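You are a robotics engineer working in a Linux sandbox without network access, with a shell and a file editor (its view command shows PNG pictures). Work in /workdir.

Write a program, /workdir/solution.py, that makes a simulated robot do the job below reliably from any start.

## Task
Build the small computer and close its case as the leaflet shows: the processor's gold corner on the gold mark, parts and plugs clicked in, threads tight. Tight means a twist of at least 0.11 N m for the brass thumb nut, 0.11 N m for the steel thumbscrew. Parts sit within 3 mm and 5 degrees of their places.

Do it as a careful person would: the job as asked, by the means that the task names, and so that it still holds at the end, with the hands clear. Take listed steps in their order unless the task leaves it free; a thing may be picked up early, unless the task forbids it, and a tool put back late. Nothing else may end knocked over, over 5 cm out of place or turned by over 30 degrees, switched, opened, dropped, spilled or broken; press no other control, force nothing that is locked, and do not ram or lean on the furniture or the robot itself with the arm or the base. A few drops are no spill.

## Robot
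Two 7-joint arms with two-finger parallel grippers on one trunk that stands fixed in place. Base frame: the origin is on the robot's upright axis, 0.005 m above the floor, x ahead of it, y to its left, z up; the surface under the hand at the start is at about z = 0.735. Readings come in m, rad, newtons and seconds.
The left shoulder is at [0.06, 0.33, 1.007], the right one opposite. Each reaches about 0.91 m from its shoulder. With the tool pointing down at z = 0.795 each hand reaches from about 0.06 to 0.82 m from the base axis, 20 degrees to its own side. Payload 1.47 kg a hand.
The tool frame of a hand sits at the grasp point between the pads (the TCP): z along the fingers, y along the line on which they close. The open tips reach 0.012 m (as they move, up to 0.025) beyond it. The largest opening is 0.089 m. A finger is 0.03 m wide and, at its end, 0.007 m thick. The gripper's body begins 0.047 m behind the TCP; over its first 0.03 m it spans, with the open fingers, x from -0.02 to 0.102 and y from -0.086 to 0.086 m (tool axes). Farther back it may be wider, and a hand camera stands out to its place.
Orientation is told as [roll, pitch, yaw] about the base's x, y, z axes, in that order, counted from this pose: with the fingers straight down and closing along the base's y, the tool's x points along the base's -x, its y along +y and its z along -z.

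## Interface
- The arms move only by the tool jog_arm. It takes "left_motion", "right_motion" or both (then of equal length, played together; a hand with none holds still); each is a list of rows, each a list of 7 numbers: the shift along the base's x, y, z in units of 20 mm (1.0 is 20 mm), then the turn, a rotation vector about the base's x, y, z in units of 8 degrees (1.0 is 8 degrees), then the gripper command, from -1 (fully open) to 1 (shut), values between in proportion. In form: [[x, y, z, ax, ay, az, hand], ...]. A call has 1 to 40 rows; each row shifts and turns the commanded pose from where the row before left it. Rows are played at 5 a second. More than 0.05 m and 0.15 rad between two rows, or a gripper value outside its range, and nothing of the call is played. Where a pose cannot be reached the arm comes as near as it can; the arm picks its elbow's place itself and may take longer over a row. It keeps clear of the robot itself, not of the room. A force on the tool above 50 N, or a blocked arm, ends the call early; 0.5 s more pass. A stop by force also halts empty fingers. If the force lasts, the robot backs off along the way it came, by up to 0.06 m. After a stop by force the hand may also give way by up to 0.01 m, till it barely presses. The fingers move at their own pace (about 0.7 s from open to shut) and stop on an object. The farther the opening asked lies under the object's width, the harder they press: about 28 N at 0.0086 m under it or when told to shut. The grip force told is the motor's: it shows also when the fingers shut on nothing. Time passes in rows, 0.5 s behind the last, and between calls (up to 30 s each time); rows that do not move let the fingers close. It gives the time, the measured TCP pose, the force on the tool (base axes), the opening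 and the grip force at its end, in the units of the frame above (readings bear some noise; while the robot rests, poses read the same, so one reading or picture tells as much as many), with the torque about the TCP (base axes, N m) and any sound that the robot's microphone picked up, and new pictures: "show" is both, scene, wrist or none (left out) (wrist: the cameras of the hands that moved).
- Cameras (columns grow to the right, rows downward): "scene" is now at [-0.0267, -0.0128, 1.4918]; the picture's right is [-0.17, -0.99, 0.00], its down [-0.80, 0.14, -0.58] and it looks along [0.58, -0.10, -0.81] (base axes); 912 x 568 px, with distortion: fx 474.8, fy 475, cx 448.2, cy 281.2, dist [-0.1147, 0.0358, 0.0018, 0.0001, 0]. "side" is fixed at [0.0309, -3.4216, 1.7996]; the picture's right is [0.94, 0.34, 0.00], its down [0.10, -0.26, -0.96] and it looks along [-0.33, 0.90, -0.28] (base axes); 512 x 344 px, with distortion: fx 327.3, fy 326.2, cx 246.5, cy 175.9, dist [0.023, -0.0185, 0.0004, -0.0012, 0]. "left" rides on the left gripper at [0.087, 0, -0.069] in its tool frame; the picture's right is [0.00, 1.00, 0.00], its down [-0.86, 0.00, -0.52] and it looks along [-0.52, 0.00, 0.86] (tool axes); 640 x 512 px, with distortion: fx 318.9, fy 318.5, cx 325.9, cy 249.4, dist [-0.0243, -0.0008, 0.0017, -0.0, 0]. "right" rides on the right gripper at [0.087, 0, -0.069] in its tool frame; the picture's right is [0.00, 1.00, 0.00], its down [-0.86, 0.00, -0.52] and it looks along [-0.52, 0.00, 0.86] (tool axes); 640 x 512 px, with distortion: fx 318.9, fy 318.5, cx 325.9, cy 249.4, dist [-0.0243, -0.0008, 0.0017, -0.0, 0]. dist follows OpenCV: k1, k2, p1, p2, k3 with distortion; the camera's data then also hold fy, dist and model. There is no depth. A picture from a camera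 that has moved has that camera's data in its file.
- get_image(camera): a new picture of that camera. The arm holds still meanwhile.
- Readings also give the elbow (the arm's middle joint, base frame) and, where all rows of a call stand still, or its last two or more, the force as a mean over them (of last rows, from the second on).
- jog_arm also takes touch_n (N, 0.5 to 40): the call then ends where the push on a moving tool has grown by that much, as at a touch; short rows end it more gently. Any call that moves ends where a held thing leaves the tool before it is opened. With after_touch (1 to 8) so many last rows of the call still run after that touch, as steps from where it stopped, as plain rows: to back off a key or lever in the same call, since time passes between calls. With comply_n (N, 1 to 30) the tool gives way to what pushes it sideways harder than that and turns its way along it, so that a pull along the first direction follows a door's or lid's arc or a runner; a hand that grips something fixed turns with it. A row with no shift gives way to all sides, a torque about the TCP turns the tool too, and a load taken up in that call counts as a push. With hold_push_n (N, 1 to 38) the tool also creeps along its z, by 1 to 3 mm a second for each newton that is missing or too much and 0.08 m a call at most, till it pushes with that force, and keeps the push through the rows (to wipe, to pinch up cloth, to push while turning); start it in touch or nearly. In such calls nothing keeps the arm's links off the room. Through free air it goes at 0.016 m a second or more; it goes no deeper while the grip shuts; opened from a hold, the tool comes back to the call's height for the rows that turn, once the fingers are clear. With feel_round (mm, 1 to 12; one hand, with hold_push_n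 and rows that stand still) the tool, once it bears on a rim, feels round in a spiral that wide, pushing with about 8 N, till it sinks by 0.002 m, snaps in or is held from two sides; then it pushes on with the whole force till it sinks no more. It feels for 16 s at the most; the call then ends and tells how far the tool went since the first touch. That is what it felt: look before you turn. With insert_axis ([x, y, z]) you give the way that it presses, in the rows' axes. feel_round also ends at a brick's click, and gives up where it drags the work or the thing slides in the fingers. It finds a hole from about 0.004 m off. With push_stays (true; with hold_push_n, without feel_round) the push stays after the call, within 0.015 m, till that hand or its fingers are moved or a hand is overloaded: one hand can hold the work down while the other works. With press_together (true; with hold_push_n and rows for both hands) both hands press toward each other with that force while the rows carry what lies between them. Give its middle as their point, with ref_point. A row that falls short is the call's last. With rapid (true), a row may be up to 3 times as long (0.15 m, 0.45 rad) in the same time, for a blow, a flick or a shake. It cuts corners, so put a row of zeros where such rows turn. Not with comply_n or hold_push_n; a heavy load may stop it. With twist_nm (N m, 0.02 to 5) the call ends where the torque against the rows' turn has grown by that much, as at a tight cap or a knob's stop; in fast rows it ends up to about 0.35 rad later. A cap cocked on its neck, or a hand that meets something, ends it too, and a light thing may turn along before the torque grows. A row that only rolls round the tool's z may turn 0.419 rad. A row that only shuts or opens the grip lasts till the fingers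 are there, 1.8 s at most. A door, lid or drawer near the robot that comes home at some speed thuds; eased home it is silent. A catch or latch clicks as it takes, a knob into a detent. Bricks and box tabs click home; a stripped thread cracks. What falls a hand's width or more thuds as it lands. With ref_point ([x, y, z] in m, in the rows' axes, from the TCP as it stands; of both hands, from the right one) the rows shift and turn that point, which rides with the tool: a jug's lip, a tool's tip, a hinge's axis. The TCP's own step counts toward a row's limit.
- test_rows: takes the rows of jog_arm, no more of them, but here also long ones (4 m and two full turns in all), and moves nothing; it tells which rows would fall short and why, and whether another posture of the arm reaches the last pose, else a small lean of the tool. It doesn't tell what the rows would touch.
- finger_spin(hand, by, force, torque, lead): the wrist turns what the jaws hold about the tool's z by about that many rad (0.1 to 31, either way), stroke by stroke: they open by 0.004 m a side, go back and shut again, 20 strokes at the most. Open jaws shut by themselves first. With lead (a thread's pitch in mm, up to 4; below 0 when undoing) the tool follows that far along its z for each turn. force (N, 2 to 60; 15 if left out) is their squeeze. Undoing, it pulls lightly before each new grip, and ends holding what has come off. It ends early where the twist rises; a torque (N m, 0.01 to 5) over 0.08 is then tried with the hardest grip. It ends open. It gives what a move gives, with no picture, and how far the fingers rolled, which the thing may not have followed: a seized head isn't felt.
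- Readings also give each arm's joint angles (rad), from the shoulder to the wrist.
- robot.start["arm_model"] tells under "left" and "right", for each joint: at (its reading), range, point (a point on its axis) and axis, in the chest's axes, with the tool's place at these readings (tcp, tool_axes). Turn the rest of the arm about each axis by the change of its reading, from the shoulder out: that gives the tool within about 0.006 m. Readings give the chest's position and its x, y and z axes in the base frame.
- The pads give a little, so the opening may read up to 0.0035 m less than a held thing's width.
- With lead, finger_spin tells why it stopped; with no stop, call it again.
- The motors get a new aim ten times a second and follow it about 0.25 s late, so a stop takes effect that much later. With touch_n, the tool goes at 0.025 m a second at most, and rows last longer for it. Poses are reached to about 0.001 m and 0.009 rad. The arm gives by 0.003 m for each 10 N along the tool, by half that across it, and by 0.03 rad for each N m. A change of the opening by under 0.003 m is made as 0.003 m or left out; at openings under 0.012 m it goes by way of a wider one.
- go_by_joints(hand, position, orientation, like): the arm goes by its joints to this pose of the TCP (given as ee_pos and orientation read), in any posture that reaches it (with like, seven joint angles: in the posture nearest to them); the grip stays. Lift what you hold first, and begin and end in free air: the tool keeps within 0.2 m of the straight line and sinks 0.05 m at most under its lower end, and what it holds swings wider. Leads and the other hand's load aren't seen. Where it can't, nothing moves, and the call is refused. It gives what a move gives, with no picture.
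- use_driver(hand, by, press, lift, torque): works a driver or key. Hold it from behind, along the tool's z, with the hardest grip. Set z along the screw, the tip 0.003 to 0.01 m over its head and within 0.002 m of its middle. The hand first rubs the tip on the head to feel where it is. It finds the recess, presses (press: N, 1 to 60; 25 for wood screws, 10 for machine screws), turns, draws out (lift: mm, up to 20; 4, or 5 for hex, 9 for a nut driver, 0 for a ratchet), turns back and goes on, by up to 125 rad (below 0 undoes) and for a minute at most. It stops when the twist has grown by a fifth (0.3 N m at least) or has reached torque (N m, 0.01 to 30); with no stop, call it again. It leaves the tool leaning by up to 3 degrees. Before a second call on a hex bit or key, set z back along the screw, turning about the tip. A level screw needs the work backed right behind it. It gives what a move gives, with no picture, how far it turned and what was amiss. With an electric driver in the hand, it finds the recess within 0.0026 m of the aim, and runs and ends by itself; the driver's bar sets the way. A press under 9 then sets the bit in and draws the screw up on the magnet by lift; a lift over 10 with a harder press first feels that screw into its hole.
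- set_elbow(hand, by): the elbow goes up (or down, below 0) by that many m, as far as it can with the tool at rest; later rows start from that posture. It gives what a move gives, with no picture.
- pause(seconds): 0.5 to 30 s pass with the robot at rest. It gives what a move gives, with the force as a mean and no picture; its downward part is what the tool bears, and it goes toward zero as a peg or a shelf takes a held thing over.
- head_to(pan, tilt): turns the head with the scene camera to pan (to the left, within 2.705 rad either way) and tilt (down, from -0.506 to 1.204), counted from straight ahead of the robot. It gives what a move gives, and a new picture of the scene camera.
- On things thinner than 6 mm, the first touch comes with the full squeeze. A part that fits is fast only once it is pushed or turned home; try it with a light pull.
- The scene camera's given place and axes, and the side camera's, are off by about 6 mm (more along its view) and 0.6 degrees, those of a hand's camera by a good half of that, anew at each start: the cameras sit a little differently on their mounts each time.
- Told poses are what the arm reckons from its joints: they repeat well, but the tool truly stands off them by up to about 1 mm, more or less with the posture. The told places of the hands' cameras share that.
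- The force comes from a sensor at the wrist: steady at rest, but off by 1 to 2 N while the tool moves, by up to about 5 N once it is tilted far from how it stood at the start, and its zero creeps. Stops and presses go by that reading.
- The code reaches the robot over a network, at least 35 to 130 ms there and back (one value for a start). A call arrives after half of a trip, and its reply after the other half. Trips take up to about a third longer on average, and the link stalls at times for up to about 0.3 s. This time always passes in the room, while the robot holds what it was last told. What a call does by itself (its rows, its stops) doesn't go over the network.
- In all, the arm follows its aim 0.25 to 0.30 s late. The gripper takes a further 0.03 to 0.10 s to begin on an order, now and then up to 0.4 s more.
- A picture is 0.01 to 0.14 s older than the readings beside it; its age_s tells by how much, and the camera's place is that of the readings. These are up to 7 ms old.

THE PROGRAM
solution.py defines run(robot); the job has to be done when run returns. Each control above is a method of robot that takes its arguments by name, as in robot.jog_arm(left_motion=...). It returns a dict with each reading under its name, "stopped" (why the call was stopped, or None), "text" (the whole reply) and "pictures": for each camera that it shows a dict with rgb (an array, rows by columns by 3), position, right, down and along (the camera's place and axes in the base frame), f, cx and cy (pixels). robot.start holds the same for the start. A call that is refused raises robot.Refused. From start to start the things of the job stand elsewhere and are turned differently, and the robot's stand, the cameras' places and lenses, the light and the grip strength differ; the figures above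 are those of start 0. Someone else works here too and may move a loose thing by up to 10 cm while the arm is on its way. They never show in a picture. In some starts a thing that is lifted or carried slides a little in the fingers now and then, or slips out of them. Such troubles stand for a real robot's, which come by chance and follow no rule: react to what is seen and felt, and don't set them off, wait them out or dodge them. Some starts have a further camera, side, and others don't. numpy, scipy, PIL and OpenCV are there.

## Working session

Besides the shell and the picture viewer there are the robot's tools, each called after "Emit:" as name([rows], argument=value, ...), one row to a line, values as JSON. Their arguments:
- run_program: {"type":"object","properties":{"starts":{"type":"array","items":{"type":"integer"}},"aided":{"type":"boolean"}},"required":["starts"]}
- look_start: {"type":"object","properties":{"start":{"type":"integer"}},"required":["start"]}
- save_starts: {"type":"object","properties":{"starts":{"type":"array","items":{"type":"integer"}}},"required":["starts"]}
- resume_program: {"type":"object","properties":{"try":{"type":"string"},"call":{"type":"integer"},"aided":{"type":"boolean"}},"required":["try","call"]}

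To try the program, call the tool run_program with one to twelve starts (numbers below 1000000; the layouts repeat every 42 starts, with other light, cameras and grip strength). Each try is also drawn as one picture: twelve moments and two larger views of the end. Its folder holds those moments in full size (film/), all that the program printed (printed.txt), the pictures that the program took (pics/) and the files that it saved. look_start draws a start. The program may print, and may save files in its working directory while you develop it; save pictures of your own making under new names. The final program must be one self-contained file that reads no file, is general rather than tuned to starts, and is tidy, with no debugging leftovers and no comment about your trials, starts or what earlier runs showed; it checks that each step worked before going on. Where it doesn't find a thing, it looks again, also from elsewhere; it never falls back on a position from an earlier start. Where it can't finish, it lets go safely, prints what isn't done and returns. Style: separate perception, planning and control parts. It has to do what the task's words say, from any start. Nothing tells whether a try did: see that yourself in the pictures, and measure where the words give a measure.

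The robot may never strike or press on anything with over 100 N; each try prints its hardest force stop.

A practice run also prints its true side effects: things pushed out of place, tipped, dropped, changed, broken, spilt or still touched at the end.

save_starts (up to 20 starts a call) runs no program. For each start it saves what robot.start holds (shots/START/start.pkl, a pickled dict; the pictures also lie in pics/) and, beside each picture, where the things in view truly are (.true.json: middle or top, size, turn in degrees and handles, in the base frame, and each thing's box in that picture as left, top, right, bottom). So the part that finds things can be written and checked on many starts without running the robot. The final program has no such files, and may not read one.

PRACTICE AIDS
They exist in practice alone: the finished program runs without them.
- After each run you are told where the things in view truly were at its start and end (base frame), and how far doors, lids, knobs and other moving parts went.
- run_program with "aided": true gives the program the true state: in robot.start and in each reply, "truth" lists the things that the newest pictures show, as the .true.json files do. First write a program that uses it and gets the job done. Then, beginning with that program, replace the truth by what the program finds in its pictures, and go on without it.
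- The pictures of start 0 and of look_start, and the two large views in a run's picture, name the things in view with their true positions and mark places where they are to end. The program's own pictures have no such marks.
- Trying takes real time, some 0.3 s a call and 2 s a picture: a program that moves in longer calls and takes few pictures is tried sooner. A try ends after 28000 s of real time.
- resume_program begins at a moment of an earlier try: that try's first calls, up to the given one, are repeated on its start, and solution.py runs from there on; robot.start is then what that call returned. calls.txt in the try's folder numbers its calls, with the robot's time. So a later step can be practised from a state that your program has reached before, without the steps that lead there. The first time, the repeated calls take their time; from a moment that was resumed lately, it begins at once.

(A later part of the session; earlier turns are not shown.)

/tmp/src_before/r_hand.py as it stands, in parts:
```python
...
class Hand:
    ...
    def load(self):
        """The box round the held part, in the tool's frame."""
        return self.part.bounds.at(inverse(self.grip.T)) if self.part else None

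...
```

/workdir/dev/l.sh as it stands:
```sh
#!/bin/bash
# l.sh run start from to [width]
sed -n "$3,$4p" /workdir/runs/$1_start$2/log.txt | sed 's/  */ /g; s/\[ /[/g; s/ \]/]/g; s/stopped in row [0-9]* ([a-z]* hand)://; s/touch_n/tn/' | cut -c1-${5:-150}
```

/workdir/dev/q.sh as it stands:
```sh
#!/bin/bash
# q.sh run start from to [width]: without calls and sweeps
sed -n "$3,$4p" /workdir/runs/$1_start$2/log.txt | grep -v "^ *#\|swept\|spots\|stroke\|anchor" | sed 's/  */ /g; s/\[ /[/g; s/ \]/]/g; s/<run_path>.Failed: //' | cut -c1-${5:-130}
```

```bash
cd /workdir && dev/q.sh 027 89 1320 1430 170 | head -90
```

```text
 follow front disk near 0.60 far 0.49 c 0.82 n 261 moved [-0.55 -0.27 0.07 0.08 0.51 0.13]
 RESULT front disk [-0.96 -0.34 0.07 0.01 0.51 0.13]
PART hood cpu 204
 draw case
 follow case near 0.54 far 0.54 c 0.52 n 8569 moved [0.61 -3.58 0. -0. -0. -0.65]
 pick right 20 cost 14.46 width 18.0 open 35.9 [819.8 -73. 766.3 180. -24.2 -9.6]
 follow left thumbscrew near 0.51 far 0.51 c 0.80 n 129 moved [1.1 0.52 0.02 -0. -0. 0.66]
FAILED the fingers missed it
PART hood cpu 284
search left thumbscrew (0.49 s0.42 c0.87 p0.00 n196 [890. -109. 746.]) (0.40 s0.39 c0.73 p0.00 n127 [868. 19. 746.])
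search left thumbscrew (0.31 s0.27 c0.85 p0.00 n194 [887. -110. 744.]) (0.30 s0.29 c0.74 p0.00 n152 [876. 16. 744.])
search left thumbscrew (0.31 s0.27 c0.85 p0.00 n159 [886. -108. 748.]) (0.00 s0.01 c0.67 p0.00 n19 [444. 26. 748.])
 settle left thumbscrew 0.43 0.43 [-0. -0.05 0.05 -0.01 0. -0.] [-0.29 0.02 0.21 0.29 -1.04 -0.]
FAILED the fingers have no room to take the left thumbscrew
PART hood cpu 372
search left thumbscrew (0.62 s0.62 c0.88 p0.00 n155 [891. -109. 746.])
search left thumbscrew (0.31 s0.32 c0.66 p0.00 n195 [898. -112. 744.]) (0.25 s0.27 c0.63 p0.00 n189 [876. 11. 744.]) (0.10 s0.26 c0.78 p0.00 n27 [893. 207. 744.])
 settle left thumbscrew 0.62 0.64 [0.01 0.01 0.02 -0.2 0. -0.] [0.5 -0.02 -0.07 -0.19 0.14 -0.]
FAILED the fingers have no room to take the left thumbscrew
PART hood cpu 452
search left thumbscrew (0.48 s0.57 c0.87 p0.00 n154 [891. -109. 746.])
search left thumbscrew (0.31 s0.30 c0.74 p0.00 n193 [895. -110. 744.]) (0.26 s0.25 c0.73 p0.00 n148 [876. 19. 744.]) (0.11 s0.31 c0.78 p0.00 n27 [894. 208. 744.])
search left thumbscrew (0.35 s0.31 c0.84 p0.00 n134 [885. -107. 748.])
 settle left thumbscrew 0.58 0.63 [0.02 -0.01 0.03 -0.14 0. -0.] [1.31 -0.05 -0.25 -0.04 0.66 -0.]
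FAILED the fingers have no room to take the left thumbscrew
PART hood cpu 532
search left thumbscrew (0.45 s0.62 c0.87 p0.00 n153 [891. -109. 746.])
search left thumbscrew (0.32 s0.31 c0.75 p0.00 n198 [895. -111. 744.]) (0.26 s0.28 c0.64 p0.00 n190 [876. 11. 744.]) (0.12 s0.31 c0.79 p0.00 n28 [893. 207. 744.])
search left thumbscrew (0.33 s0.28 c0.87 p0.00 n134 [885. -107. 748.]) (0.23 s0.25 c0.63 p0.00 n149 [872. 16. 748.])
 settle left thumbscrew 0.63 0.64 [0.01 0. 0.01 -0.47 -0. 0.] [1.05 -0.14 -0.13 -0.36 -0.41 0.]
FAILED the fingers have no room to take the left thumbscrew
PART hood cpu 603
search left thumbscrew (0.25 s0.41 c0.87 p0.00 n152 [891. -109. 746.])
search left thumbscrew (0.32 s0.33 c0.67 p0.00 n189 [898. -113. 744.])
search left thumbscrew (0.27 s0.29 c0.63 p0.00 n138 [897. -113. 748.])
```

```bash
cd /workdir && dev/q.sh 027 89 1430 2400 150 | grep -v "^search\|settle" | head -90; ls runs/027_start89 | head -20; cat runs/027_start89/printed.txt | tail -5
```

```text
FAILED the fingers have no room to take the left thumbscrew
PART hood cpu 689
FAILED the fingers have no room to take the left thumbscrew
PART hood cpu 803
 pick right 0 cost 1.28 width 17.4 open 35.3 [724.6 -427.6 890. 180. -0. 16.4]
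 follow hood near 0.58 far 0.58 c 0.59 n 806 moved [0.51 -0.33 0.06 -0.02 -0.07 -0.18]
 seat cost 0.17 open 35.3 [587.8 -37.5 895.4 180. -0.2 81.4]
 watch 
 follow hood near 0.54 far 0.53 c 0.65 n 2410 moved [-0.12 0.97 0.09 0.01 0.12 -0.04]
 over seat [2.18 -0.2 125.32 0.08 0.16 -0.1]
 down? [0.7 -0.31 1.32 0.08 0.16 -0.1]
 FELT hood [0.7 -0.31 1.32 0.08 0.16 -0.1]
 follow hood near 0.72 far 0.71 c 0.69 n 2466 moved [0.47 -0.97 0.55 -0.1 -0.19 -0.09]
 RESULT hood [0.88 -0.98 0.55 -0.07 -0.21 -0.09]
PART left thumbscrew cpu 866
 pick right 9 cost 7.13 width 18.0 open 26.8 [877.9 -107.1 771.6 154.7 -26.5 59.8]
 follow left thumbscrew near 0.43 far 0.39 c 0.80 n 50 moved [-3.1 2.58 -0.35 -0.14 -0.16 -0.15]
 pick right 20 cost 16.65 width 17.9 open 22.1 [872.5 -113.4 769.9 159.9 -31.4 66.7]
 follow left thumbscrew near 0.29 far 0.32 c 0.83 n 54 moved [-0.3 0.1 -0.04 0.09 0.01 2.37]
 pick right 9 cost 7.20 width 18.0 open 35.9 [873.6 -102.8 774.3 157.3 -30.9 41.1]
 follow left thumbscrew near 0.42 far 0.46 c 0.78 n 49 moved [-0.06 -0.23 0.01 0.01 0.05 -0.12]
FAILED the fingers missed it
PART left thumbscrew cpu 964
FAILED the fingers have no room to take the left thumbscrew
PART left thumbscrew cpu 1019
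FAILED the fingers have no room to take the left thumbscrew
PART left thumbscrew cpu 1061
FAILED the fingers have no room to take the left thumbscrew
PART left thumbscrew cpu 1118
FAILED the fingers have no room to take the left thumbscrew
PART left thumbscrew cpu 1176
FAILED the fingers have no room to take the left thumbscrew
PART left thumbscrew cpu 1221
FAILED the fingers have no room to take the left thumbscrew
PART left thumbscrew cpu 1277
FAILED the fingers have no room to take the left thumbscrew
PART left thumbscrew cpu 1323
FAILED the fingers have no room to take the left thumbscrew
PART left thumbscrew cpu 1387
FAILED the fingers have no room to take the left thumbscrew
PART left thumbscrew cpu 1431
FAILED the fingers have no room to take the left thumbscrew
PART left thumbscrew cpu 1489
FAILED the fingers have no room to take the left thumbscrew
PART left thumbscrew cpu 1535
FAILED the fingers have no room to take the left thumbscrew
PART left thumbscrew cpu 1597
FAILED the fingers have no room to take the left thumbscrew
PART left thumbscrew cpu 1665
FAILED the fingers have no room to take the left thumbscrew
PART left thumbscrew cpu 1725
FAILED the fingers have no room to take the left thumbscrew
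cal.pkl
calls.txt
f_068_processor.pkl
f_068_processor_holder.pkl
f_079_processor.pkl
f_089_processor.pkl
f_1004_front-disk.pkl
f_1021_front-disk.pkl
f_1048_hood_holder.pkl
f_104_cooler.pkl
f_1061_hood.pkl
f_116_cooler.pkl
f_1196_hood.pkl
f_1205_hood.pkl
f_1212_hood.pkl
f_1227_left-thumbscrew.pkl
f_122_cooler.pkl
f_1272_left-thumbscrew.pkl
f_1318_left-thumbscrew.pkl
f_136_rear-thumb-nut.pkl
Gave up, as the fingers have no room to take the left thumbscrew.
Not done: left thumbscrew, right thumbscrew.
```

```bash
cd /workdir && grep -n "thumbscrew" runs/027_start89/log.txt | head -12 | cut -c1-260; ls runs/*.png runs/027* -d | head -30; ls runs/027_start89/film
```

```text
84:search left thumbscrew (0.53 s0.52 c0.73 p0.00 n234 [822. -73. 746.])
86:search left thumbscrew (0.40 s0.39 c0.73 p0.00 n155 [821. -74. 744.]) (0.20 s0.22 c0.60 p0.00 n119 [873.  12. 744.]) (0.13 s0.29 c0.30 p0.00 n59 [881.  82. 744.])
87:    settle left thumbscrew 0.52 0.59 [-0.02 -0.09  0.03 -0.31  0.   -0.  ] [-1.74  0.03  0.59  0.24  1.27  0.  ]
90:search right thumbscrew (0.45 s0.41 c0.80 p0.00 n212 [ 495. -295.  746.]) (0.21 s0.20 c0.76 p0.00 n157 [875.  18. 746.]) (0.14 s0.14 c0.69 p0.00 n172 [406. -95. 746.])
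92:search right thumbscrew (0.26 s0.33 c0.61 p0.00 n69 [970.  -3. 744.]) (0.20 s0.22 c0.60 p0.00 n119 [873.  12. 744.]) (0.13 s0.29 c0.30 p0.00 n59 [881.  82. 744.])
94:search right thumbscrew (0.16 s0.20 c0.88 p0.00 n54 [777. 449. 748.]) (0.12 s0.24 c0.21 p0.00 n201 [ 462. -136.  748.]) (0.06 s0.26 c0.18 p0.00 n156 [400. -85. 748.])
95:    settle right thumbscrew 0.42 0.44 [-0.01 -0.09  0.03 -0.58 -0.    0.  ] [ 0.27  0.02  0.19 -0.77 -2.36 -0.  ]
1357:    follow left thumbscrew near 0.51 far 0.51 c 0.80 n 129 moved [ 1.1   0.52  0.02 -0.   -0.    0.66]
1375:search left thumbscrew (0.49 s0.42 c0.87 p0.00 n196 [ 890. -109.  746.]) (0.40 s0.39 c0.73 p0.00 n127 [868.  19. 746.])
1377:search left thumbscrew (0.31 s0.27 c0.85 p0.00 n194 [ 887. -110.  744.]) (0.30 s0.29 c0.74 p0.00 n152 [876.  16. 744.])
1379:search left thumbscrew (0.31 s0.27 c0.85 p0.00 n159 [ 886. -108.  748.]) (0.00 s0.01 c0.67 p0.00 n19 [444.  26. 748.])
1380:    settle left thumbscrew 0.43 0.43 [-0.   -0.05  0.05 -0.01  0.   -0.  ] [-0.29  0.02  0.21  0.29 -1.04 -0.  ]
runs/027_start88
runs/027_start89
runs/027_start90
runs/027_start91
runs/027_start92
runs/027_start93
runs/027_start94
runs/027_start95
runs/027_start96
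runs/027_start97
runs/027_start98
runs/027_start99
00_0s.png
01_53s.png
02_191s.png
03_300s.png
04_473s.png
05_725s.png
06_1102s.png
07_1357s.png
08_1668s.png
09_2084s.png
10_2917s.png
11_3418s.pngls: cannot access 'runs/*.png': No such file or directory
```

```bash
cd /workdir && dev/l.sh 027 89 1340 1376 200; ls runs/027_start89 | grep -v "^f_" | head -20; ls runs/027_start89 | grep thumbscrew
```

```text
 #1037 t=1759.1 R jog p [479.7 -48.4 835.1] err [0.5 0.1 0.] F [-0.3 -1. -0.5] w 14.0 
 #1038 t=1759.9 R jog p [479.5 -47.7 845.5] err [0.4 0.8 0.4] F [-0.6 -0.7 -0.9] w 14.0 
 #1039 t=1764.7 R go_ p [498.2 44.3 894.3] err [-0.4 -0.2 0.2] F [-0.4 -1.2 -0.6] w 14.0 q [0.9 0.48 0.09 1.75 -0.91 1.19 2.8]
 #1041 t=1768.9 R go_ p [530.7 -115.6 940.2] err [0. -0.6 -0.4] F [-0.4 -0.9 -0.5] w 14.0 q [-0.73 -0.17 1.17 2.4 1.11 0.34 -0.26]
 #1043 t=1771.2 R go_ p [591.5 -16.4 936.4] err [0.2 -0.2 -0.4] F [-0.7 -0.8 -0.6] w 14.0 q [0.54 0.44 0.03 1.57 -0.12 1.03 0.76]
 #1045 t=1774.0 R go_ p [596.4 -23.1 937.1] err [-0.4 0.4 0.3] F [-0.3 -1. -0.2] w 14.0 q [0.47 0.46 0.02 1.54 0.13 1.06 -1.]
 #1047 t=1776.5 R go_ p [546.3 -93.3 912.1] err [-0.5 0.1 0.2] F [-0.3 -0.9 -0.6] w 14.0 q [0.09 0.11 0.27 2.22 0.79 0.54 -2.57]
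 follow case near 0.54 far 0.54 c 0.52 n 8569 moved [0.61 -3.58 0. -0. -0. -0.65]
 pick right 20 cost 14.46 width 18.0 open 35.9 [819.8 -73. 766.3 180. -24.2 -9.6]
 #1049 t=1807.5 R jog p [546.6 -93. 912.3] err [-0.2 0.4 0.4] F [-0.2 -1. -0.4] w 0.0 
 #1050 t=1811.3 R go_ p [589.4 -281.3 1089.3] err [0.3 -0.3 0.3] F [-0.5 -1.1 -0.5] w 0.0 q [0.13 -0.13 -0.02 1.97 -0.06 0.9 0.14]
 #1052 t=1813.2 R go_ p [724.1 -132.3 1088.7] err [0. 0.2 -0.3] F [-0.3 -0.7 -0.2] w 0.0 q [0.36 0.48 -0.04 1.18 -0.12 1.1 0.36]
 #1054 t=1814.7 R go_ p [634.1 20.7 1063.5] err [-0.6 0.2 0.2] F [-0.5 -1.1 -0.1] w 0.0 q [0.79 0.29 -0.17 1.63 -0.5 0.73 0.93]
 #1056 t=1816.8 R go_ p [607.9 128.8 1089.3] err [-0. 0.3 0.3] F [-0.2 -1. -0.2] w 0.0 q [0.67 0.57 0. 1.04 0.09 1.13 -0.22]
 #1058 t=1818.0 R jog p [608. 128.4 1089.2] err [0.1 -0.1 0.2] F [-0.2 -0.8 0.] w 36.0 
 #1059 t=1820.0 R go_ p [798.2 -69.6 836.7] err [0.6 -0.4 0.2] F [-0.6 -0.7 -0.3] w 36.0 q [0.41 1.05 -0.04 0.94 -0.27 0.8 0.71]
 #1060 t=1821.2 R jog p [797.5 -69.2 816.8] err [-0.1 0. 0.3] F [-0.6 -0.9 0.1] w 36.0 
 follow left thumbscrew near 0.51 far 0.51 c 0.80 n 129 moved [1.1 0.52 0.02 -0. -0. 0.66]
 #1062 t=1822.2 R jog p [806.2 -70. 797.9] err [-0.5 0.2 -0.4] F [0.1 -1.2 -0.9] w 36.0 
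 #1063 t=1824.7 R jog {'tn': 6} p [821.3 -72.3 766.6] err [0.4 0.2 0.2] F [-0.6 -1. 0.] w 36.0 
 #1064 t=1825.7 R jog p [821.3 -72.2 766.7] err [0.4 0.3 0.3] F [-0.6 -1. 0.2] w 0.0 
 #1065 t=1826.8 R jog p [821.3 -72.2 766.7] err [0.4 0.3 0.3] F [-0.6 -1. 0.2] w 36.0 
 #1066 t=1828.0 R jog {'tn': 6} p [822.2 -72.2 765.7] err [0.5 0.4 1.2] F [0.3 -1. 1.3] w 36.0 
 #1067 t=1829.1 R jog p [821.8 -72.1 765.5] err [0.1 0.5 1.] F [-1.3 -2.1 1.9] w 0.0 
 #1068 t=1830.3 R jog p [822. -72.4 765.7] err [0.3 0.2 1.2] F [-0.8 -2.4 2.4] w 36.0 
 #1069 t=1833.2 R jog {'tn': 7} p [799.1 -69. 815.6] err [-0.3 0.1 0.9] F [-0.1 -0.9 -0.4] w 36.0 
FAILED <run_path>.Failed: the fingers missed it
PART hood cpu 284
 #1070 t=1834.0 R jog p [798.9 -69. 833.8] err [-0.5 0.1 -0.9] F [-0.7 -1.1 -1.] w 36.0 
 #1071 t=1835.1 R jog p [799.6 -68.6 835.2] err [0.2 0.5 0.5] F [-0.4 -0.5 0.] w 0.0 
 #1072 t=1836.7 R go_ p [735. -141.8 986.6] err [-0.2 0.3 0.8] F [-0.5 -0.5 0.1] w 0.0 q [0.29 0.52 0.01 1.42 -0.17 0.82 0.39]
 #1074 t=1838.7 R go_ p [735. -4.2 986.7] err [-0.2 -0.9 0.9] F [-0.5 -0.9 0.] w 0.0 q [0.5 0.77 0.01 1. -0.23 1.02 0.58]
 #1076 t=1840.2 R go_ p [776.6 -72.5 965.] err [0.1 0.2 1.4] F [-0.1 -0.5 0.] w 0.0 q [0.4 0.65 -0.03 1.4 -0.46 0.52 0.72]
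 spots [([894, -109], 0.44), ([877, 7], 0.2), ([430, 39], 0.15), ([954, -5], 0.15), ([915, -3], 0.12), ([748, 101], 0.08), ([618, -225], 0.07), ([439, 322], 0.06), ([871, -279], 0.06), ([879, 177], 0.
 swept [([891, -109], 0.21), ([868, 18], 0.13), ([889, 178], 0.12), ([737, 104], 0.1)]
search left thumbscrew (0.49 s0.42 c0.87 p0.00 n196 [890. -109. 746.]) (0.40 s0.39 c0.73 p0.00 n127 [868. 19. 746.])
 swept [([886, -111], 0.16), ([874, 12], 0.14), ([427, 315], 0.12), ([893, 182], 0.11)]
cal.pkl
calls.txt
film
film.png
found.pkl
known.pkl
known_start.pkl
log.txt
pics
printed.txt
solution.py
t_304_front-thumb-nut.pkl
v_004_left_survey.pkl
v_006_left_survey.pkl
v_008_left_survey.pkl
v_010_left_survey.pkl
v_012_left_survey.pkl
v_014_left_survey.pkl
v_017_left_survey.pkl
v_019_left_survey.pkl
f_1227_left-thumbscrew.pkl
f_1272_left-thumbscrew.pkl
f_1318_left-thumbscrew.pkl
v_1217_right_left-thumbscrew.pkl
v_1219_right_left-thumbscrew.pkl
v_1221_right_left-thumbscrew.pkl
v_1223_right_left-thumbscrew.pkl
v_1227_right_left-thumbscrew.pkl
v_1230_right_left-thumbscrew.pkl
v_1232_right_left-thumbscrew.pkl
v_1234_right_left-thumbscrew.pkl
v_1237_left_left-thumbscrew.pkl
v_1239_left_left-thumbscrew.pkl
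v_1241_left_left-thumbscrew.pkl
v_1243_left_left-thumbscrew.pkl
v_1247_right_left-thumbscrew.pkl
v_1249_right_left-thumbscrew.pkl
v_1252_right_left-thumbscrew.pkl
v_1254_right_left-thumbscrew.pkl
v_1256_right_left-thumbscrew.pkl
v_1258_right_left-thumbscrew.pkl
v_1260_right_left-thumbscrew.pkl
v_1262_right_left-thumbscrew.pkl
v_1264_right_left-thumbscrew.pkl
v_1266_right_left-thumbscrew.pkl
v_1268_right_left-thumbscrew.pkl
v_1272_right_left-thumbscrew.pkl
v_1275_right_left-thumbscrew.pkl
v_1277_right_left-thumbscrew.pkl
v_1279_right_left-thumbscrew.pkl
v_1282_left_left-thumbscrew.pkl
v_1284_left_left-thumbscrew.pkl
v_1286_left_left-thumbscrew.pkl
v_1288_left_left-thumbscrew.pkl
v_1292_right_left-thumbscrew.pkl
v_1294_right_left-thumbscrew.pkl
v_1297_right_left-thumbscrew.pkl
v_1300_right_left-thumbscrew.pkl
v_1303_right_left-thumbscrew.pkl
v_1305_right_left-thumbscrew.pkl
v_1307_right_left-thumbscrew.pkl
v_1309_right_left-thumbscrew.pkl
v_1311_right_left-thumbscrew.pkl
v_1313_right_left-thumbscrew.pkl
v_1315_right_left-thumbscrew.pkl
v_1318_right_left-thumbscrew.pkl
v_1329_right_left-thumbscrew.pkl
v_1331_right_left-thumbscrew.pkl
v_1333_right_left-thumbscrew.pkl
v_1336_left_left-thumbscrew.pkl
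v_1338_left_left-thumbscrew.pkl
v_1340_left_left-thumbscrew.pkl
v_1342_left_left-thumbscrew.pkl
v_1345_right_left-thumbscrew.pkl
v_1347_right_left-thumbscrew.pkl
v_1349_right_left-thumbscrew.pkl
v_1351_right_left-thumbscrew.pkl
v_1353_right_left-thumbscrew.pkl
v_1355_right_left-thumbscrew.pkl
v_1357_right_left-thumbscrew.pkl
v_1359_right_left-thumbscrew.pkl
v_1361_right_left-thumbscrew.pkl
v_1363_right_left-thumbscrew.pkl
v_1365_right_left-thumbscrew.pkl
v_1367_right_left-thumbscrew.pkl
v_1369_right_left-thumbscrew.pkl
v_1372_left_left-thumbscrew.pkl
v_1374_left_left-thumbscrew.pkl
v_1376_left_left-thumbscrew.pkl
v_1378_left_left-thumbscrew.pkl
v_1382_right_left-thumbscrew.pkl
v_1384_right_left-thumbscrew.pkl
v_1387_right_left-thumbscrew.pkl
v_1389_right_left-thumbscrew.pkl
v_1391_right_left-thumbscrew.pkl
v_1393_right_left-thumbscrew.pkl
v_1395_right_left-thumbscrew.pkl
v_1397_right_left-thumbscrew.pkl
v_1399_right_left-thumbscrew.pkl
v_1401_right_left-thumbscrew.pkl
v_1404_left_left-thumbscrew.pkl
v_1406_left_left-thumbscrew.pkl
v_1408_left_left-thumbscrew.pkl
v_1410_left_left-thumbscrew.pkl
v_1414_right_left-thumbscrew.pkl
v_1416_right_left-thumbscrew.pkl
v_1419_right_left-thumbscrew.pkl
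v_1422_right_left-thumbscrew.pkl
v_1425_right_left-thumbscrew.pkl
v_1427_right_left-thumbscrew.pkl
v_1429_right_left-thumbscrew.pkl
v_1431_right_left-thumbscrew.pkl
v_1433_right_left-thumbscrew.pkl
v_1435_right_left-thumbscrew.pkl
v_1437_right_left-thumbscrew.pkl
v_1439_right_left-thumbscrew.pkl
v_1441_right_left-thumbscrew.pkl
v_1444_left_left-thumbscrew.pkl
v_1446_left_left-thumbscrew.pkl
v_1448_left_left-thumbscrew.pkl
v_1450_left_left-thumbscrew.pkl
v_1453_right_left-thumbscrew.pkl
v_1455_right_left-thumbscrew.pkl
v_1457_right_left-thumbscrew.pkl
v_1459_right_left-thumbscrew.pkl
v_1461_right_left-thumbscrew.pkl
v_1463_right_left-thumbscrew.pkl
v_1465_right_left-thumbscrew.pkl
v_1467_right_left-thumbscrew.pkl
v_1469_right_left-thumbscrew.pkl
v_1471_right_left-thumbscrew.pkl
v_1474_left_left-thumbscrew.pkl
v_1476_left_left-thumbscrew.pkl
v_1478_left_left-thumbscrew.pkl
v_1480_left_left-thumbscrew.pkl
v_1484_right_left-thumbscrew.pkl
v_1486_right_left-thumbscrew.pkl
v_1489_right_left-thumbscrew.pkl
v_1491_right_left-thumbscrew.pkl
v_1493_right_left-thumbscrew.pkl
v_1495_right_left-thumbscrew.pkl
v_1497_right_left-thumbscrew.pkl
v_1499_right_left-thumbscrew.pkl
v_1501_right_left-thumbscrew.pkl
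v_1503_right_left-thumbscrew.pkl
v_1506_left_left-thumbscrew.pkl
v_1508_left_left-thumbscrew.pkl
v_1510_left_left-thumbscrew.pkl
v_1512_left_left-thumbscrew.pkl
v_1516_right_left-thumbscrew.pkl
v_1518_right_left-thumbscrew.pkl
v_1521_right_left-thumbscrew.pkl
v_1524_right_left-thumbscrew.pkl
v_1527_right_left-thumbscrew.pkl
v_1529_right_left-thumbscrew.pkl
v_1531_right_left-thumbscrew.pkl
v_1533_right_left-thumbscrew.pkl
v_1535_right_left-thumbscrew.pkl
v_1537_right_left-thumbscrew.pkl
v_1539_right_left-thumbscrew.pkl
v_1541_right_left-thumbscrew.pkl
v_1543_right_left-thumbscrew.pkl
v_1546_left_left-thumbscrew.pkl
v_1548_left_left-thumbscrew.pkl
v_1550_left_left-thumbscrew.pkl
v_1552_left_left-thumbscrew.pkl
v_1555_right_left-thumbscrew.pkl
v_1557_right_left-thumbscrew.pkl
v_1559_right_left-thumbscrew.pkl
v_1561_right_left-thumbscrew.pkl
v_1563_right_left-thumbscrew.pkl
v_1565_right_left-thumbscrew.pkl
v_1567_right_left-thumbscrew.pkl
v_1569_right_left-thumbscrew.pkl
v_1571_right_left-thumbscrew.pkl
v_1573_right_left-thumbscrew.pkl
v_1576_left_left-thumbscrew.pkl
v_1578_left_left-thumbscrew.pkl
v_1580_left_left-thumbscrew.pkl
v_1582_left_left-thumbscrew.pkl
v_1586_right_left-thumbscrew.pkl
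v_1588_right_left-thumbscrew.pkl
v_1591_right_left-thumbscrew.pkl
v_1593_right_left-thumbscrew.pkl
v_1595_right_left-thumbscrew.pkl
v_1597_right_left-thumbscrew.pkl
v_1599_right_left-thumbscrew.pkl
v_1601_right_left-thumbscrew.pkl
v_1603_right_left-thumbscrew.pkl
v_1605_right_left-thumbscrew.pkl
v_1608_left_left-thumbscrew.pkl
v_1610_left_left-thumbscrew.pkl
v_1612_left_left-thumbscrew.pkl
v_1614_left_left-thumbscrew.pkl
v_1618_right_left-thumbscrew.pkl
v_1620_right_left-thumbscrew.pkl
v_1623_right_left-thumbscrew.pkl
v_1626_right_left-thumbscrew.pkl
v_1630_left_left-thumbscrew.pkl
v_1633_left_left-thumbscrew.pkl
v_1635_left_left-thumbscrew.pkl
v_1639_right_left-thumbscrew.pkl
v_1641_right_left-thumbscrew.pkl
v_1643_right_left-thumbscrew.pkl
```

```bash
cd /workdir && cat dev/views.py; cat dev/fits.py; cat dev/keep.sh
```

```text
# views.py run n1 n2 ... [cols=] [w=]: saved views, upright
exec(open('/workdir/dev/lab.py').read())
o=dict(cols=3,w=420); o.update({a.split('=')[0]:int(a.split('=')[1]) for a in sys.argv if '=' in a}); ims=[]
for a in sys.argv[1:]:
    if 'start' in a: run=a
    elif '=' not in a:
        for f in sorted(glob.glob(f'runs/{run}/v_{int(a):03d}_*' if a.isdigit() else f'runs/{run}/v_*{a}*')):
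            v=load_view(f); im=upright(v,cv2.resize(gam(v.rgb[:,:,::-1]),None,fx=o['w']/640,fy=o['w']/640,interpolation=cv2.INTER_AREA)); cv2.putText(im,v.name[:9],(3,14),0,.5,(0,255,255)); ims.append(im)
mont(ims,o['cols'],1)
# usage: fits.py run n1 n2 ... [size=..] [cols=..] ; overlays of noted fits
exec(open('/workdir/dev/lab.py').read())
def load_fit(run,n):
    d=pickle.load(open(sorted(glob.glob(f'/workdir/runs/{run}/f_{int(n):03d}_*.pkl'))[0],'rb')); S=Scene(parts_in_order())
    for t,T in zip(S.things,d['things']): t.T=T
    p=[p for p in S.things if p.name==d['part']][0]; V=[]
    for k,T in d['views']:
        v=load_view(glob.glob(f'/workdir/runs/{run}/v_{k:03d}_*.pkl')[0]); v.told=T; V.append(v)
    return S,p,V,d
if __name__=='__main__' and sys.argv[0].endswith('fits.py'):
    o=dict(size=300,cols=4,pad=25,dots=1); o.update({a.split('=')[0]:int(a.split('=')[1]) for a in sys.argv if '=' in a}); ims=[]
    for a in sys.argv[1:]:
        if 'start' in a: run=a
        elif '=' not in a:
          for n in ([a] if a.isdigit() else sorted({int(os.path.basename(f).split('_')[1]) for f in glob.glob(f'/workdir/runs/{run}/f_*{a}*.pkl')})):
            S,p,V,d=load_fit(run,n)
            for v in V:
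                px=v.project(p.bounds.at(d['T']).corners()); lo=np.maximum(px.min(0)-o['pad'],0).astype(int); hi=np.minimum(px.max(0)+o['pad'],(640,512)).astype(int)
                ims.append(overlay(v,p.shape.at(d['T']),S.scenery(p),crop=(*lo,*hi),size=o['size'],dots=o['dots']))
    mont(ims,o['cols'],1)
#!/bin/bash
# copies the surveys of a run into known/
for d in /workdir/runs/$1_start*; do n=${d##*start}; [ -f $d/known.pkl ] && cp $d/known.pkl /workdir/known/$n.pkl && cp $d/known_start.pkl /workdir/known/${n}_start.pkl; done
```

```bash
cd /workdir && ls runs/027_start89 | grep "^f_10[5-9]"; OMP_NUM_THREADS=1 python3 dev/fits.py 027_start89 1061 size=500 cols=2 pad=60 && cp /tmp/m.png /tmp/m1.png; OMP_NUM_THREADS=1 python3 dev/views.py 027_start89 1061 1073 1075 1077 cols=2 w=640
```

```text
f_1061_hood.pkl
```

View /tmp/m.png

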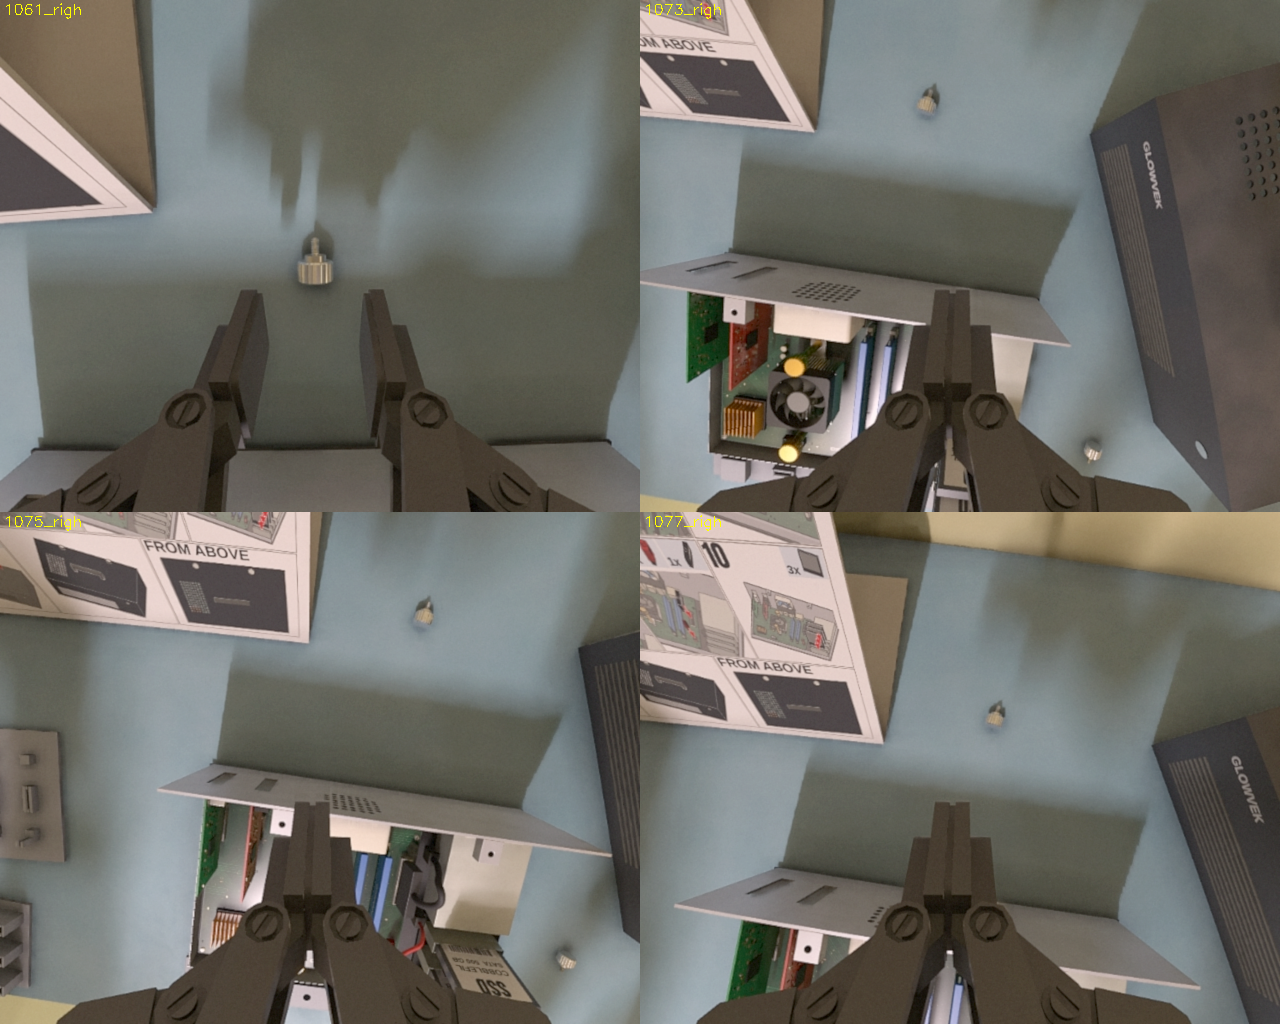

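```bash
cd /workdir && dev/l.sh 027 89 1766 1850 200 | grep -v "go_" | cut -c1-190; python3 - <<'E'
import pickle,glob,json
for n in (5,47,89):
    for f in glob.glob(f'/workdir/shots/{n}/pics/*scene*.true.json'):
        d=json.load(open(f))
        for t in (d if isinstance(d,list) else d.get('things',d)):
            if 'screw' in str(t)[:80]: print(n,str(t)[:200])
E
```

```text
search left thumbscrew (0.32 s0.28 c0.85 p0.00 n287 [887. -107. 743.]) (0.31 s0.26 c0.87 p0.00 n266 [883. -105. 755.]) (0.20 s0.38 c0.87 p0.00 n316 [892. -109. 746.])
 swept [([889, -110], 0.12), ([882, -107], 0.1), ([885, -107], 0.09), ([882, -105], 0.08)]
search left thumbscrew (0.34 s0.30 c0.85 p0.00 n238 [886. -108. 745.]) (0.28 s0.24 c0.86 p0.00 n360 [881. -107. 753.]) (0.22 s0.43 c0.87 p0.00 n301 [892. -109. 746.])
 settle left thumbscrew 0.28 0.30 [0.24 0.25 0.07 0.19 -0.04 -0.53] [1.36 0.53 0. 0.93 -3.74 0.25]
 pick right 9 cost 7.20 width 18.0 open 35.9 [873.6 -102.8 774.3 157.3 -30.9 41.1]
 #1316 t=2486.5 R jog p [639.5 110.9 1089.] err [-0.4 -0.2 0.] F [-0.1 -1. 0.] w 36.0 
 follow left thumbscrew near 0.42 far 0.46 c 0.78 n 49 moved [-0.06 -0.23 0.01 0.01 0.05 -0.12]
 #1319 t=2489.8 R jog p [852.9 -103.1 802.4] err [0.7 0.6 0.4] F [0. -1.6 0.1] w 36.0 
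 #1320 t=2492.3 R jog {'tn': 6} p [873.7 -102.4 774.] err [0.2 0.6 -0.3] F [-0.1 -1.2 0.2] w 36.0 
 #1321 t=2493.5 R jog p [874.1 -103.2 775.] err [0.6 -0.2 0.7] F [0.3 -1.7 0.8] w 0.0 
 #1322 t=2494.6 R jog p [874.1 -103.2 774.9] err [0.6 -0.2 0.6] F [0. -1.3 -0.2] w 36.0 
 #1323 t=2496.3 R jog {'tn': 6} p [875.5 -102.3 772.9] err [0.7 0.7 0.2] F [0. -1.4 0.1] w 36.0 
 #1324 t=2497.7 R jog p [875.3 -102.3 772.6] err [0.5 0.7 -0.1] F [-0.5 -1.1 0.] w 0.0 
 #1325 t=2498.9 R jog p [875.3 -102.3 772.6] err [0.5 0.7 -0.1] F [-0.5 -1. -0.1] w 36.0 
 #1326 t=2501.8 R jog {'tn': 7} p [840.9 -103.7 816.1] err [-0.3 0.4 -0.2] F [0. -1.6 0.4] w 36.0 
FAILED <run_path>.Failed: the fingers missed it
PART left thumbscrew cpu 964
 #1327 t=2503.0 R jog p [840.9 -103.7 816.1] err [-0.3 0.4 -0.2] F [0.1 -1.6 0.3] w 0.0 
 spots [([903, -107], 0.42), ([933, -6], 0.14), ([971, -11], 0.13), ([880, 4], 0.1), ([645, -247], 0.09), ([879, 237], 0.08), ([886, 267], 0.08), ([875, 147], 0.07), ([751, 103], 0.06), ([86
 swept [([900, -107], 0.22), ([895, 259], 0.15), ([874, 14], 0.09), ([892, 235], 0.09)]
search left thumbscrew (0.41 s0.35 c0.87 p0.00 n174 [902. -108. 746.]) (0.12 s0.28 c0.84 p0.00 n29 [896. 259. 746.])
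 swept [([909, -112], 0.15), ([897, 274], 0.13), ([874, 16], 0.09), ([889, 143], 0.08)]
search left thumbscrew (0.35 s0.36 c0.69 p0.00 n190 [910. -112. 744.]) (0.11 s0.47 c0.80 p0.00 n17 [898. 274. 744.])
 swept [([897, -104], 0.11), ([895, 272], 0.08), ([869, 13], 0.08), ([885, 147], 0.05)]
search left thumbscrew (0.28 s0.25 c0.82 p0.00 n145 [899. -107. 748.]) (0.19 s0.21 c0.63 p0.00 n154 [871. 15. 748.]) (0.09 s0.17 c0.76 p0.00 n43 [896. 272. 748.])
 swept [([895, -104], 0.15), ([896, -101], 0.15), ([900, -103], 0.13), ([899, -107], 0.12)]
search left thumbscrew (0.28 s0.25 c0.80 p0.00 n220 [902. -105. 756.]) (0.26 s0.23 c0.85 p0.00 n95 [897. -104. 749.]) (0.26 s0.24 c0.79 p0.00 n189 [898. -103. 749.])
 swept [([896, -104], 0.15), ([901, -109], 0.12), ([900, -108], 0.12), ([897, -106], 0.11)]
search left thumbscrew (0.42 s0.36 c0.87 p0.00 n195 [901. -108. 748.]) (0.33 s0.29 c0.86 p0.00 n101 [897. -105. 745.]) (0.33 s0.36 c0.80 p0.00 n124 [902. -109. 746.])
 swept [([895, -101], 0.16), ([896, -105], 0.15), ([900, -108], 0.13), ([895, -106], 0.12)]
search left thumbscrew (0.43 s0.37 c0.87 p0.00 n192 [901. -108. 748.]) (0.35 s0.30 c0.87 p0.00 n106 [897. -105. 745.]) (0.32 s0.28 c0.84 p0.00 n181 [896. -101. 754.])
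 settle left thumbscrew 0.37 0.38 [-0. -0.19 0.04 -5.35 -0. -0.] [1.54 -0.47 0.3 0.86 1.49 -0.]
 spots [([903, -107], 0.45), ([948, -5], 0.15), ([591, 413], 0.15), ([490, -208], 0.12), ([877, 4], 0.11), ([524, -221], 0.1), ([878, 189], 0.09), ([403, 152], 0.09), ([882, 216], 0.09), ([5
 swept [([900, -107], 0.22), ([394, 163], 0.14), ([874, 12], 0.11), ([891, 206], 0.09)]
search left thumbscrew (0.41 s0.35 c0.88 p0.00 n206 [902. -107. 746.]) (0.11 s0.13 c0.60 p0.00 n148 [395. 163. 746.])
 swept [([909, -112], 0.15), ([397, 143], 0.14), ([875, 13], 0.12), ([892, 180], 0.09)]
search left thumbscrew (0.33 s0.33 c0.70 p0.00 n235 [910. -112. 744.]) (0.22 s0.22 c0.70 p0.00 n173 [876. 15. 744.]) (0.15 s0.15 c0.69 p0.00 n119 [396. 144. 744.])
 swept [([897, -104], 0.11), ([580, 420], 0.08), ([869, 13], 0.08), ([394, 147], 0.08)]
search left thumbscrew (0.29 s0.25 c0.86 p0.00 n187 [900. -104. 748.]) (0.21 s0.21 c0.70 p0.00 n192 [871. 15. 748.]) (0.15 s0.21 c0.41 p0.00 n136 [579. 420. 748.])
 swept [([894, -101], 0.15), ([895, -104], 0.15), ([900, -103], 0.12), ([900, -108], 0.12)]
search left thumbscrew (0.33 s0.29 c0.82 p0.00 n258 [901. -105. 756.]) (0.31 s0.27 c0.85 p0.00 n217 [895. -102. 754.]) (0.25 s0.21 c0.87 p0.00 n118 [896. -104. 745.])
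 swept [([896, -104], 0.15), ([901, -109], 0.12), ([900, -108], 0.12), ([897, -106], 0.11)]
search left thumbscrew (0.40 s0.34 c0.87 p0.00 n244 [901. -109. 747.]) (0.35 s0.37 c0.80 p0.00 n129 [901. -109. 744.]) (0.34 s0.29 c0.87 p0.00 n122 [897. -104. 745.])
 swept [([896, -105], 0.16), ([895, -102], 0.15), ([899, -107], 0.13), ([896, -107], 0.12)]
search left thumbscrew (0.40 s0.34 c0.87 p0.00 n236 [901. -109. 749.]) (0.33 s0.28 c0.87 p0.00 n115 [897. -105. 745.]) (0.32 s0.29 c0.80 p0.00 n199 [898. -103. 749.])
 settle left thumbscrew 0.34 0.42 [0.01 -3.44 1.75 -7.65 -0. 0.] [2.61 -3.77 0.77 -7.22 0.81 0.]
 spots [([903, -107], 0.41), ([874, 8], 0.18), ([948, -5], 0.16), ([874, 120], 0.15), ([591, 413], 0.15), ([871, 75], 0.13), ([490, -208], 0.12), ([524, -221], 0.1), ([881, 185], 0.1), ([403
 swept [([900, -107], 0.25), ([394, 163], 0.14), ([883, 132], 0.1), ([879, 86], 0.09)]
search left thumbscrew (0.38 s0.33 c0.85 p0.00 n275 [902. -107. 746.])
 swept [([909, -111], 0.14), ([397, 143], 0.14), ([881, 125], 0.1), ([874, 16], 0.09)]
search left thumbscrew (0.28 s0.33 c0.58 p0.00 n76 [883. 125. 744.]) (0.26 s0.28 c0.65 p0.00 n345 [910. -112. 744.]) (0.15 s0.15 c0.69 p0.00 n119 [396. 144. 744.])
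 swept [([896, -104], 0.1), ([580, 420], 0.08), ([394, 147], 0.08), ([888, 176], 0.07)]
search left thumbscrew (0.32 s0.28 c0.85 p0.00 n234 [898. -103. 748.]) (0.15 s0.15 c0.73 p0.00 n123 [395. 147. 748.]) (0.15 s0.21 c0.41 p0.00 n136 [579. 420. 748.])
 swept [([896, -104], 0.14), ([903, -104], 0.14), ([900, -108], 0.14), ([904, -109], 0.11)]
search left thumbscrew (0.34 s0.29 c0.85 p0.00 n161 [896. -104. 743.]) (0.33 s0.36 c0.77 p0.00 n225 [902. -108. 746.]) (0.30 s0.32 c0.63 p0.00 n380 [904. -105. 750.])
 swept [([896, -103], 0.15), ([908, -111], 0.14), ([901, -108], 0.13), ([908, -108], 0.1)]
search left thumbscrew (0.34 s0.37 c0.77 p0.00 n222 [902. -108. 746.]) (0.33 s0.29 c0.85 p0.00 n179 [897. -103. 745.]) (0.28 s0.30 c0.63 p0.00 n380 [909. -112. 751.])
 swept [([892, 127], 0.16), ([881, 117], 0.15), ([899, 117], 0.12), ([880, 135], 0.1)]
search left thumbscrew (0.30 s0.28 c0.78 p0.00 n121 [882. 116. 747.]) (0.00 s0.00 c0.58 p0.00 n0 [893. 128. 750.])
 settle left thumbscrew 0.35 0.43 [-0.01 -0.14 -0.27 -1.8 -0. 0.] [3.51 -0.29 0.42 -1. -2.39 -0.]
FAILED <run_path>.Failed: the fingers have no room to take the left thumbscrew
PART left thumbscrew cpu 1019
```

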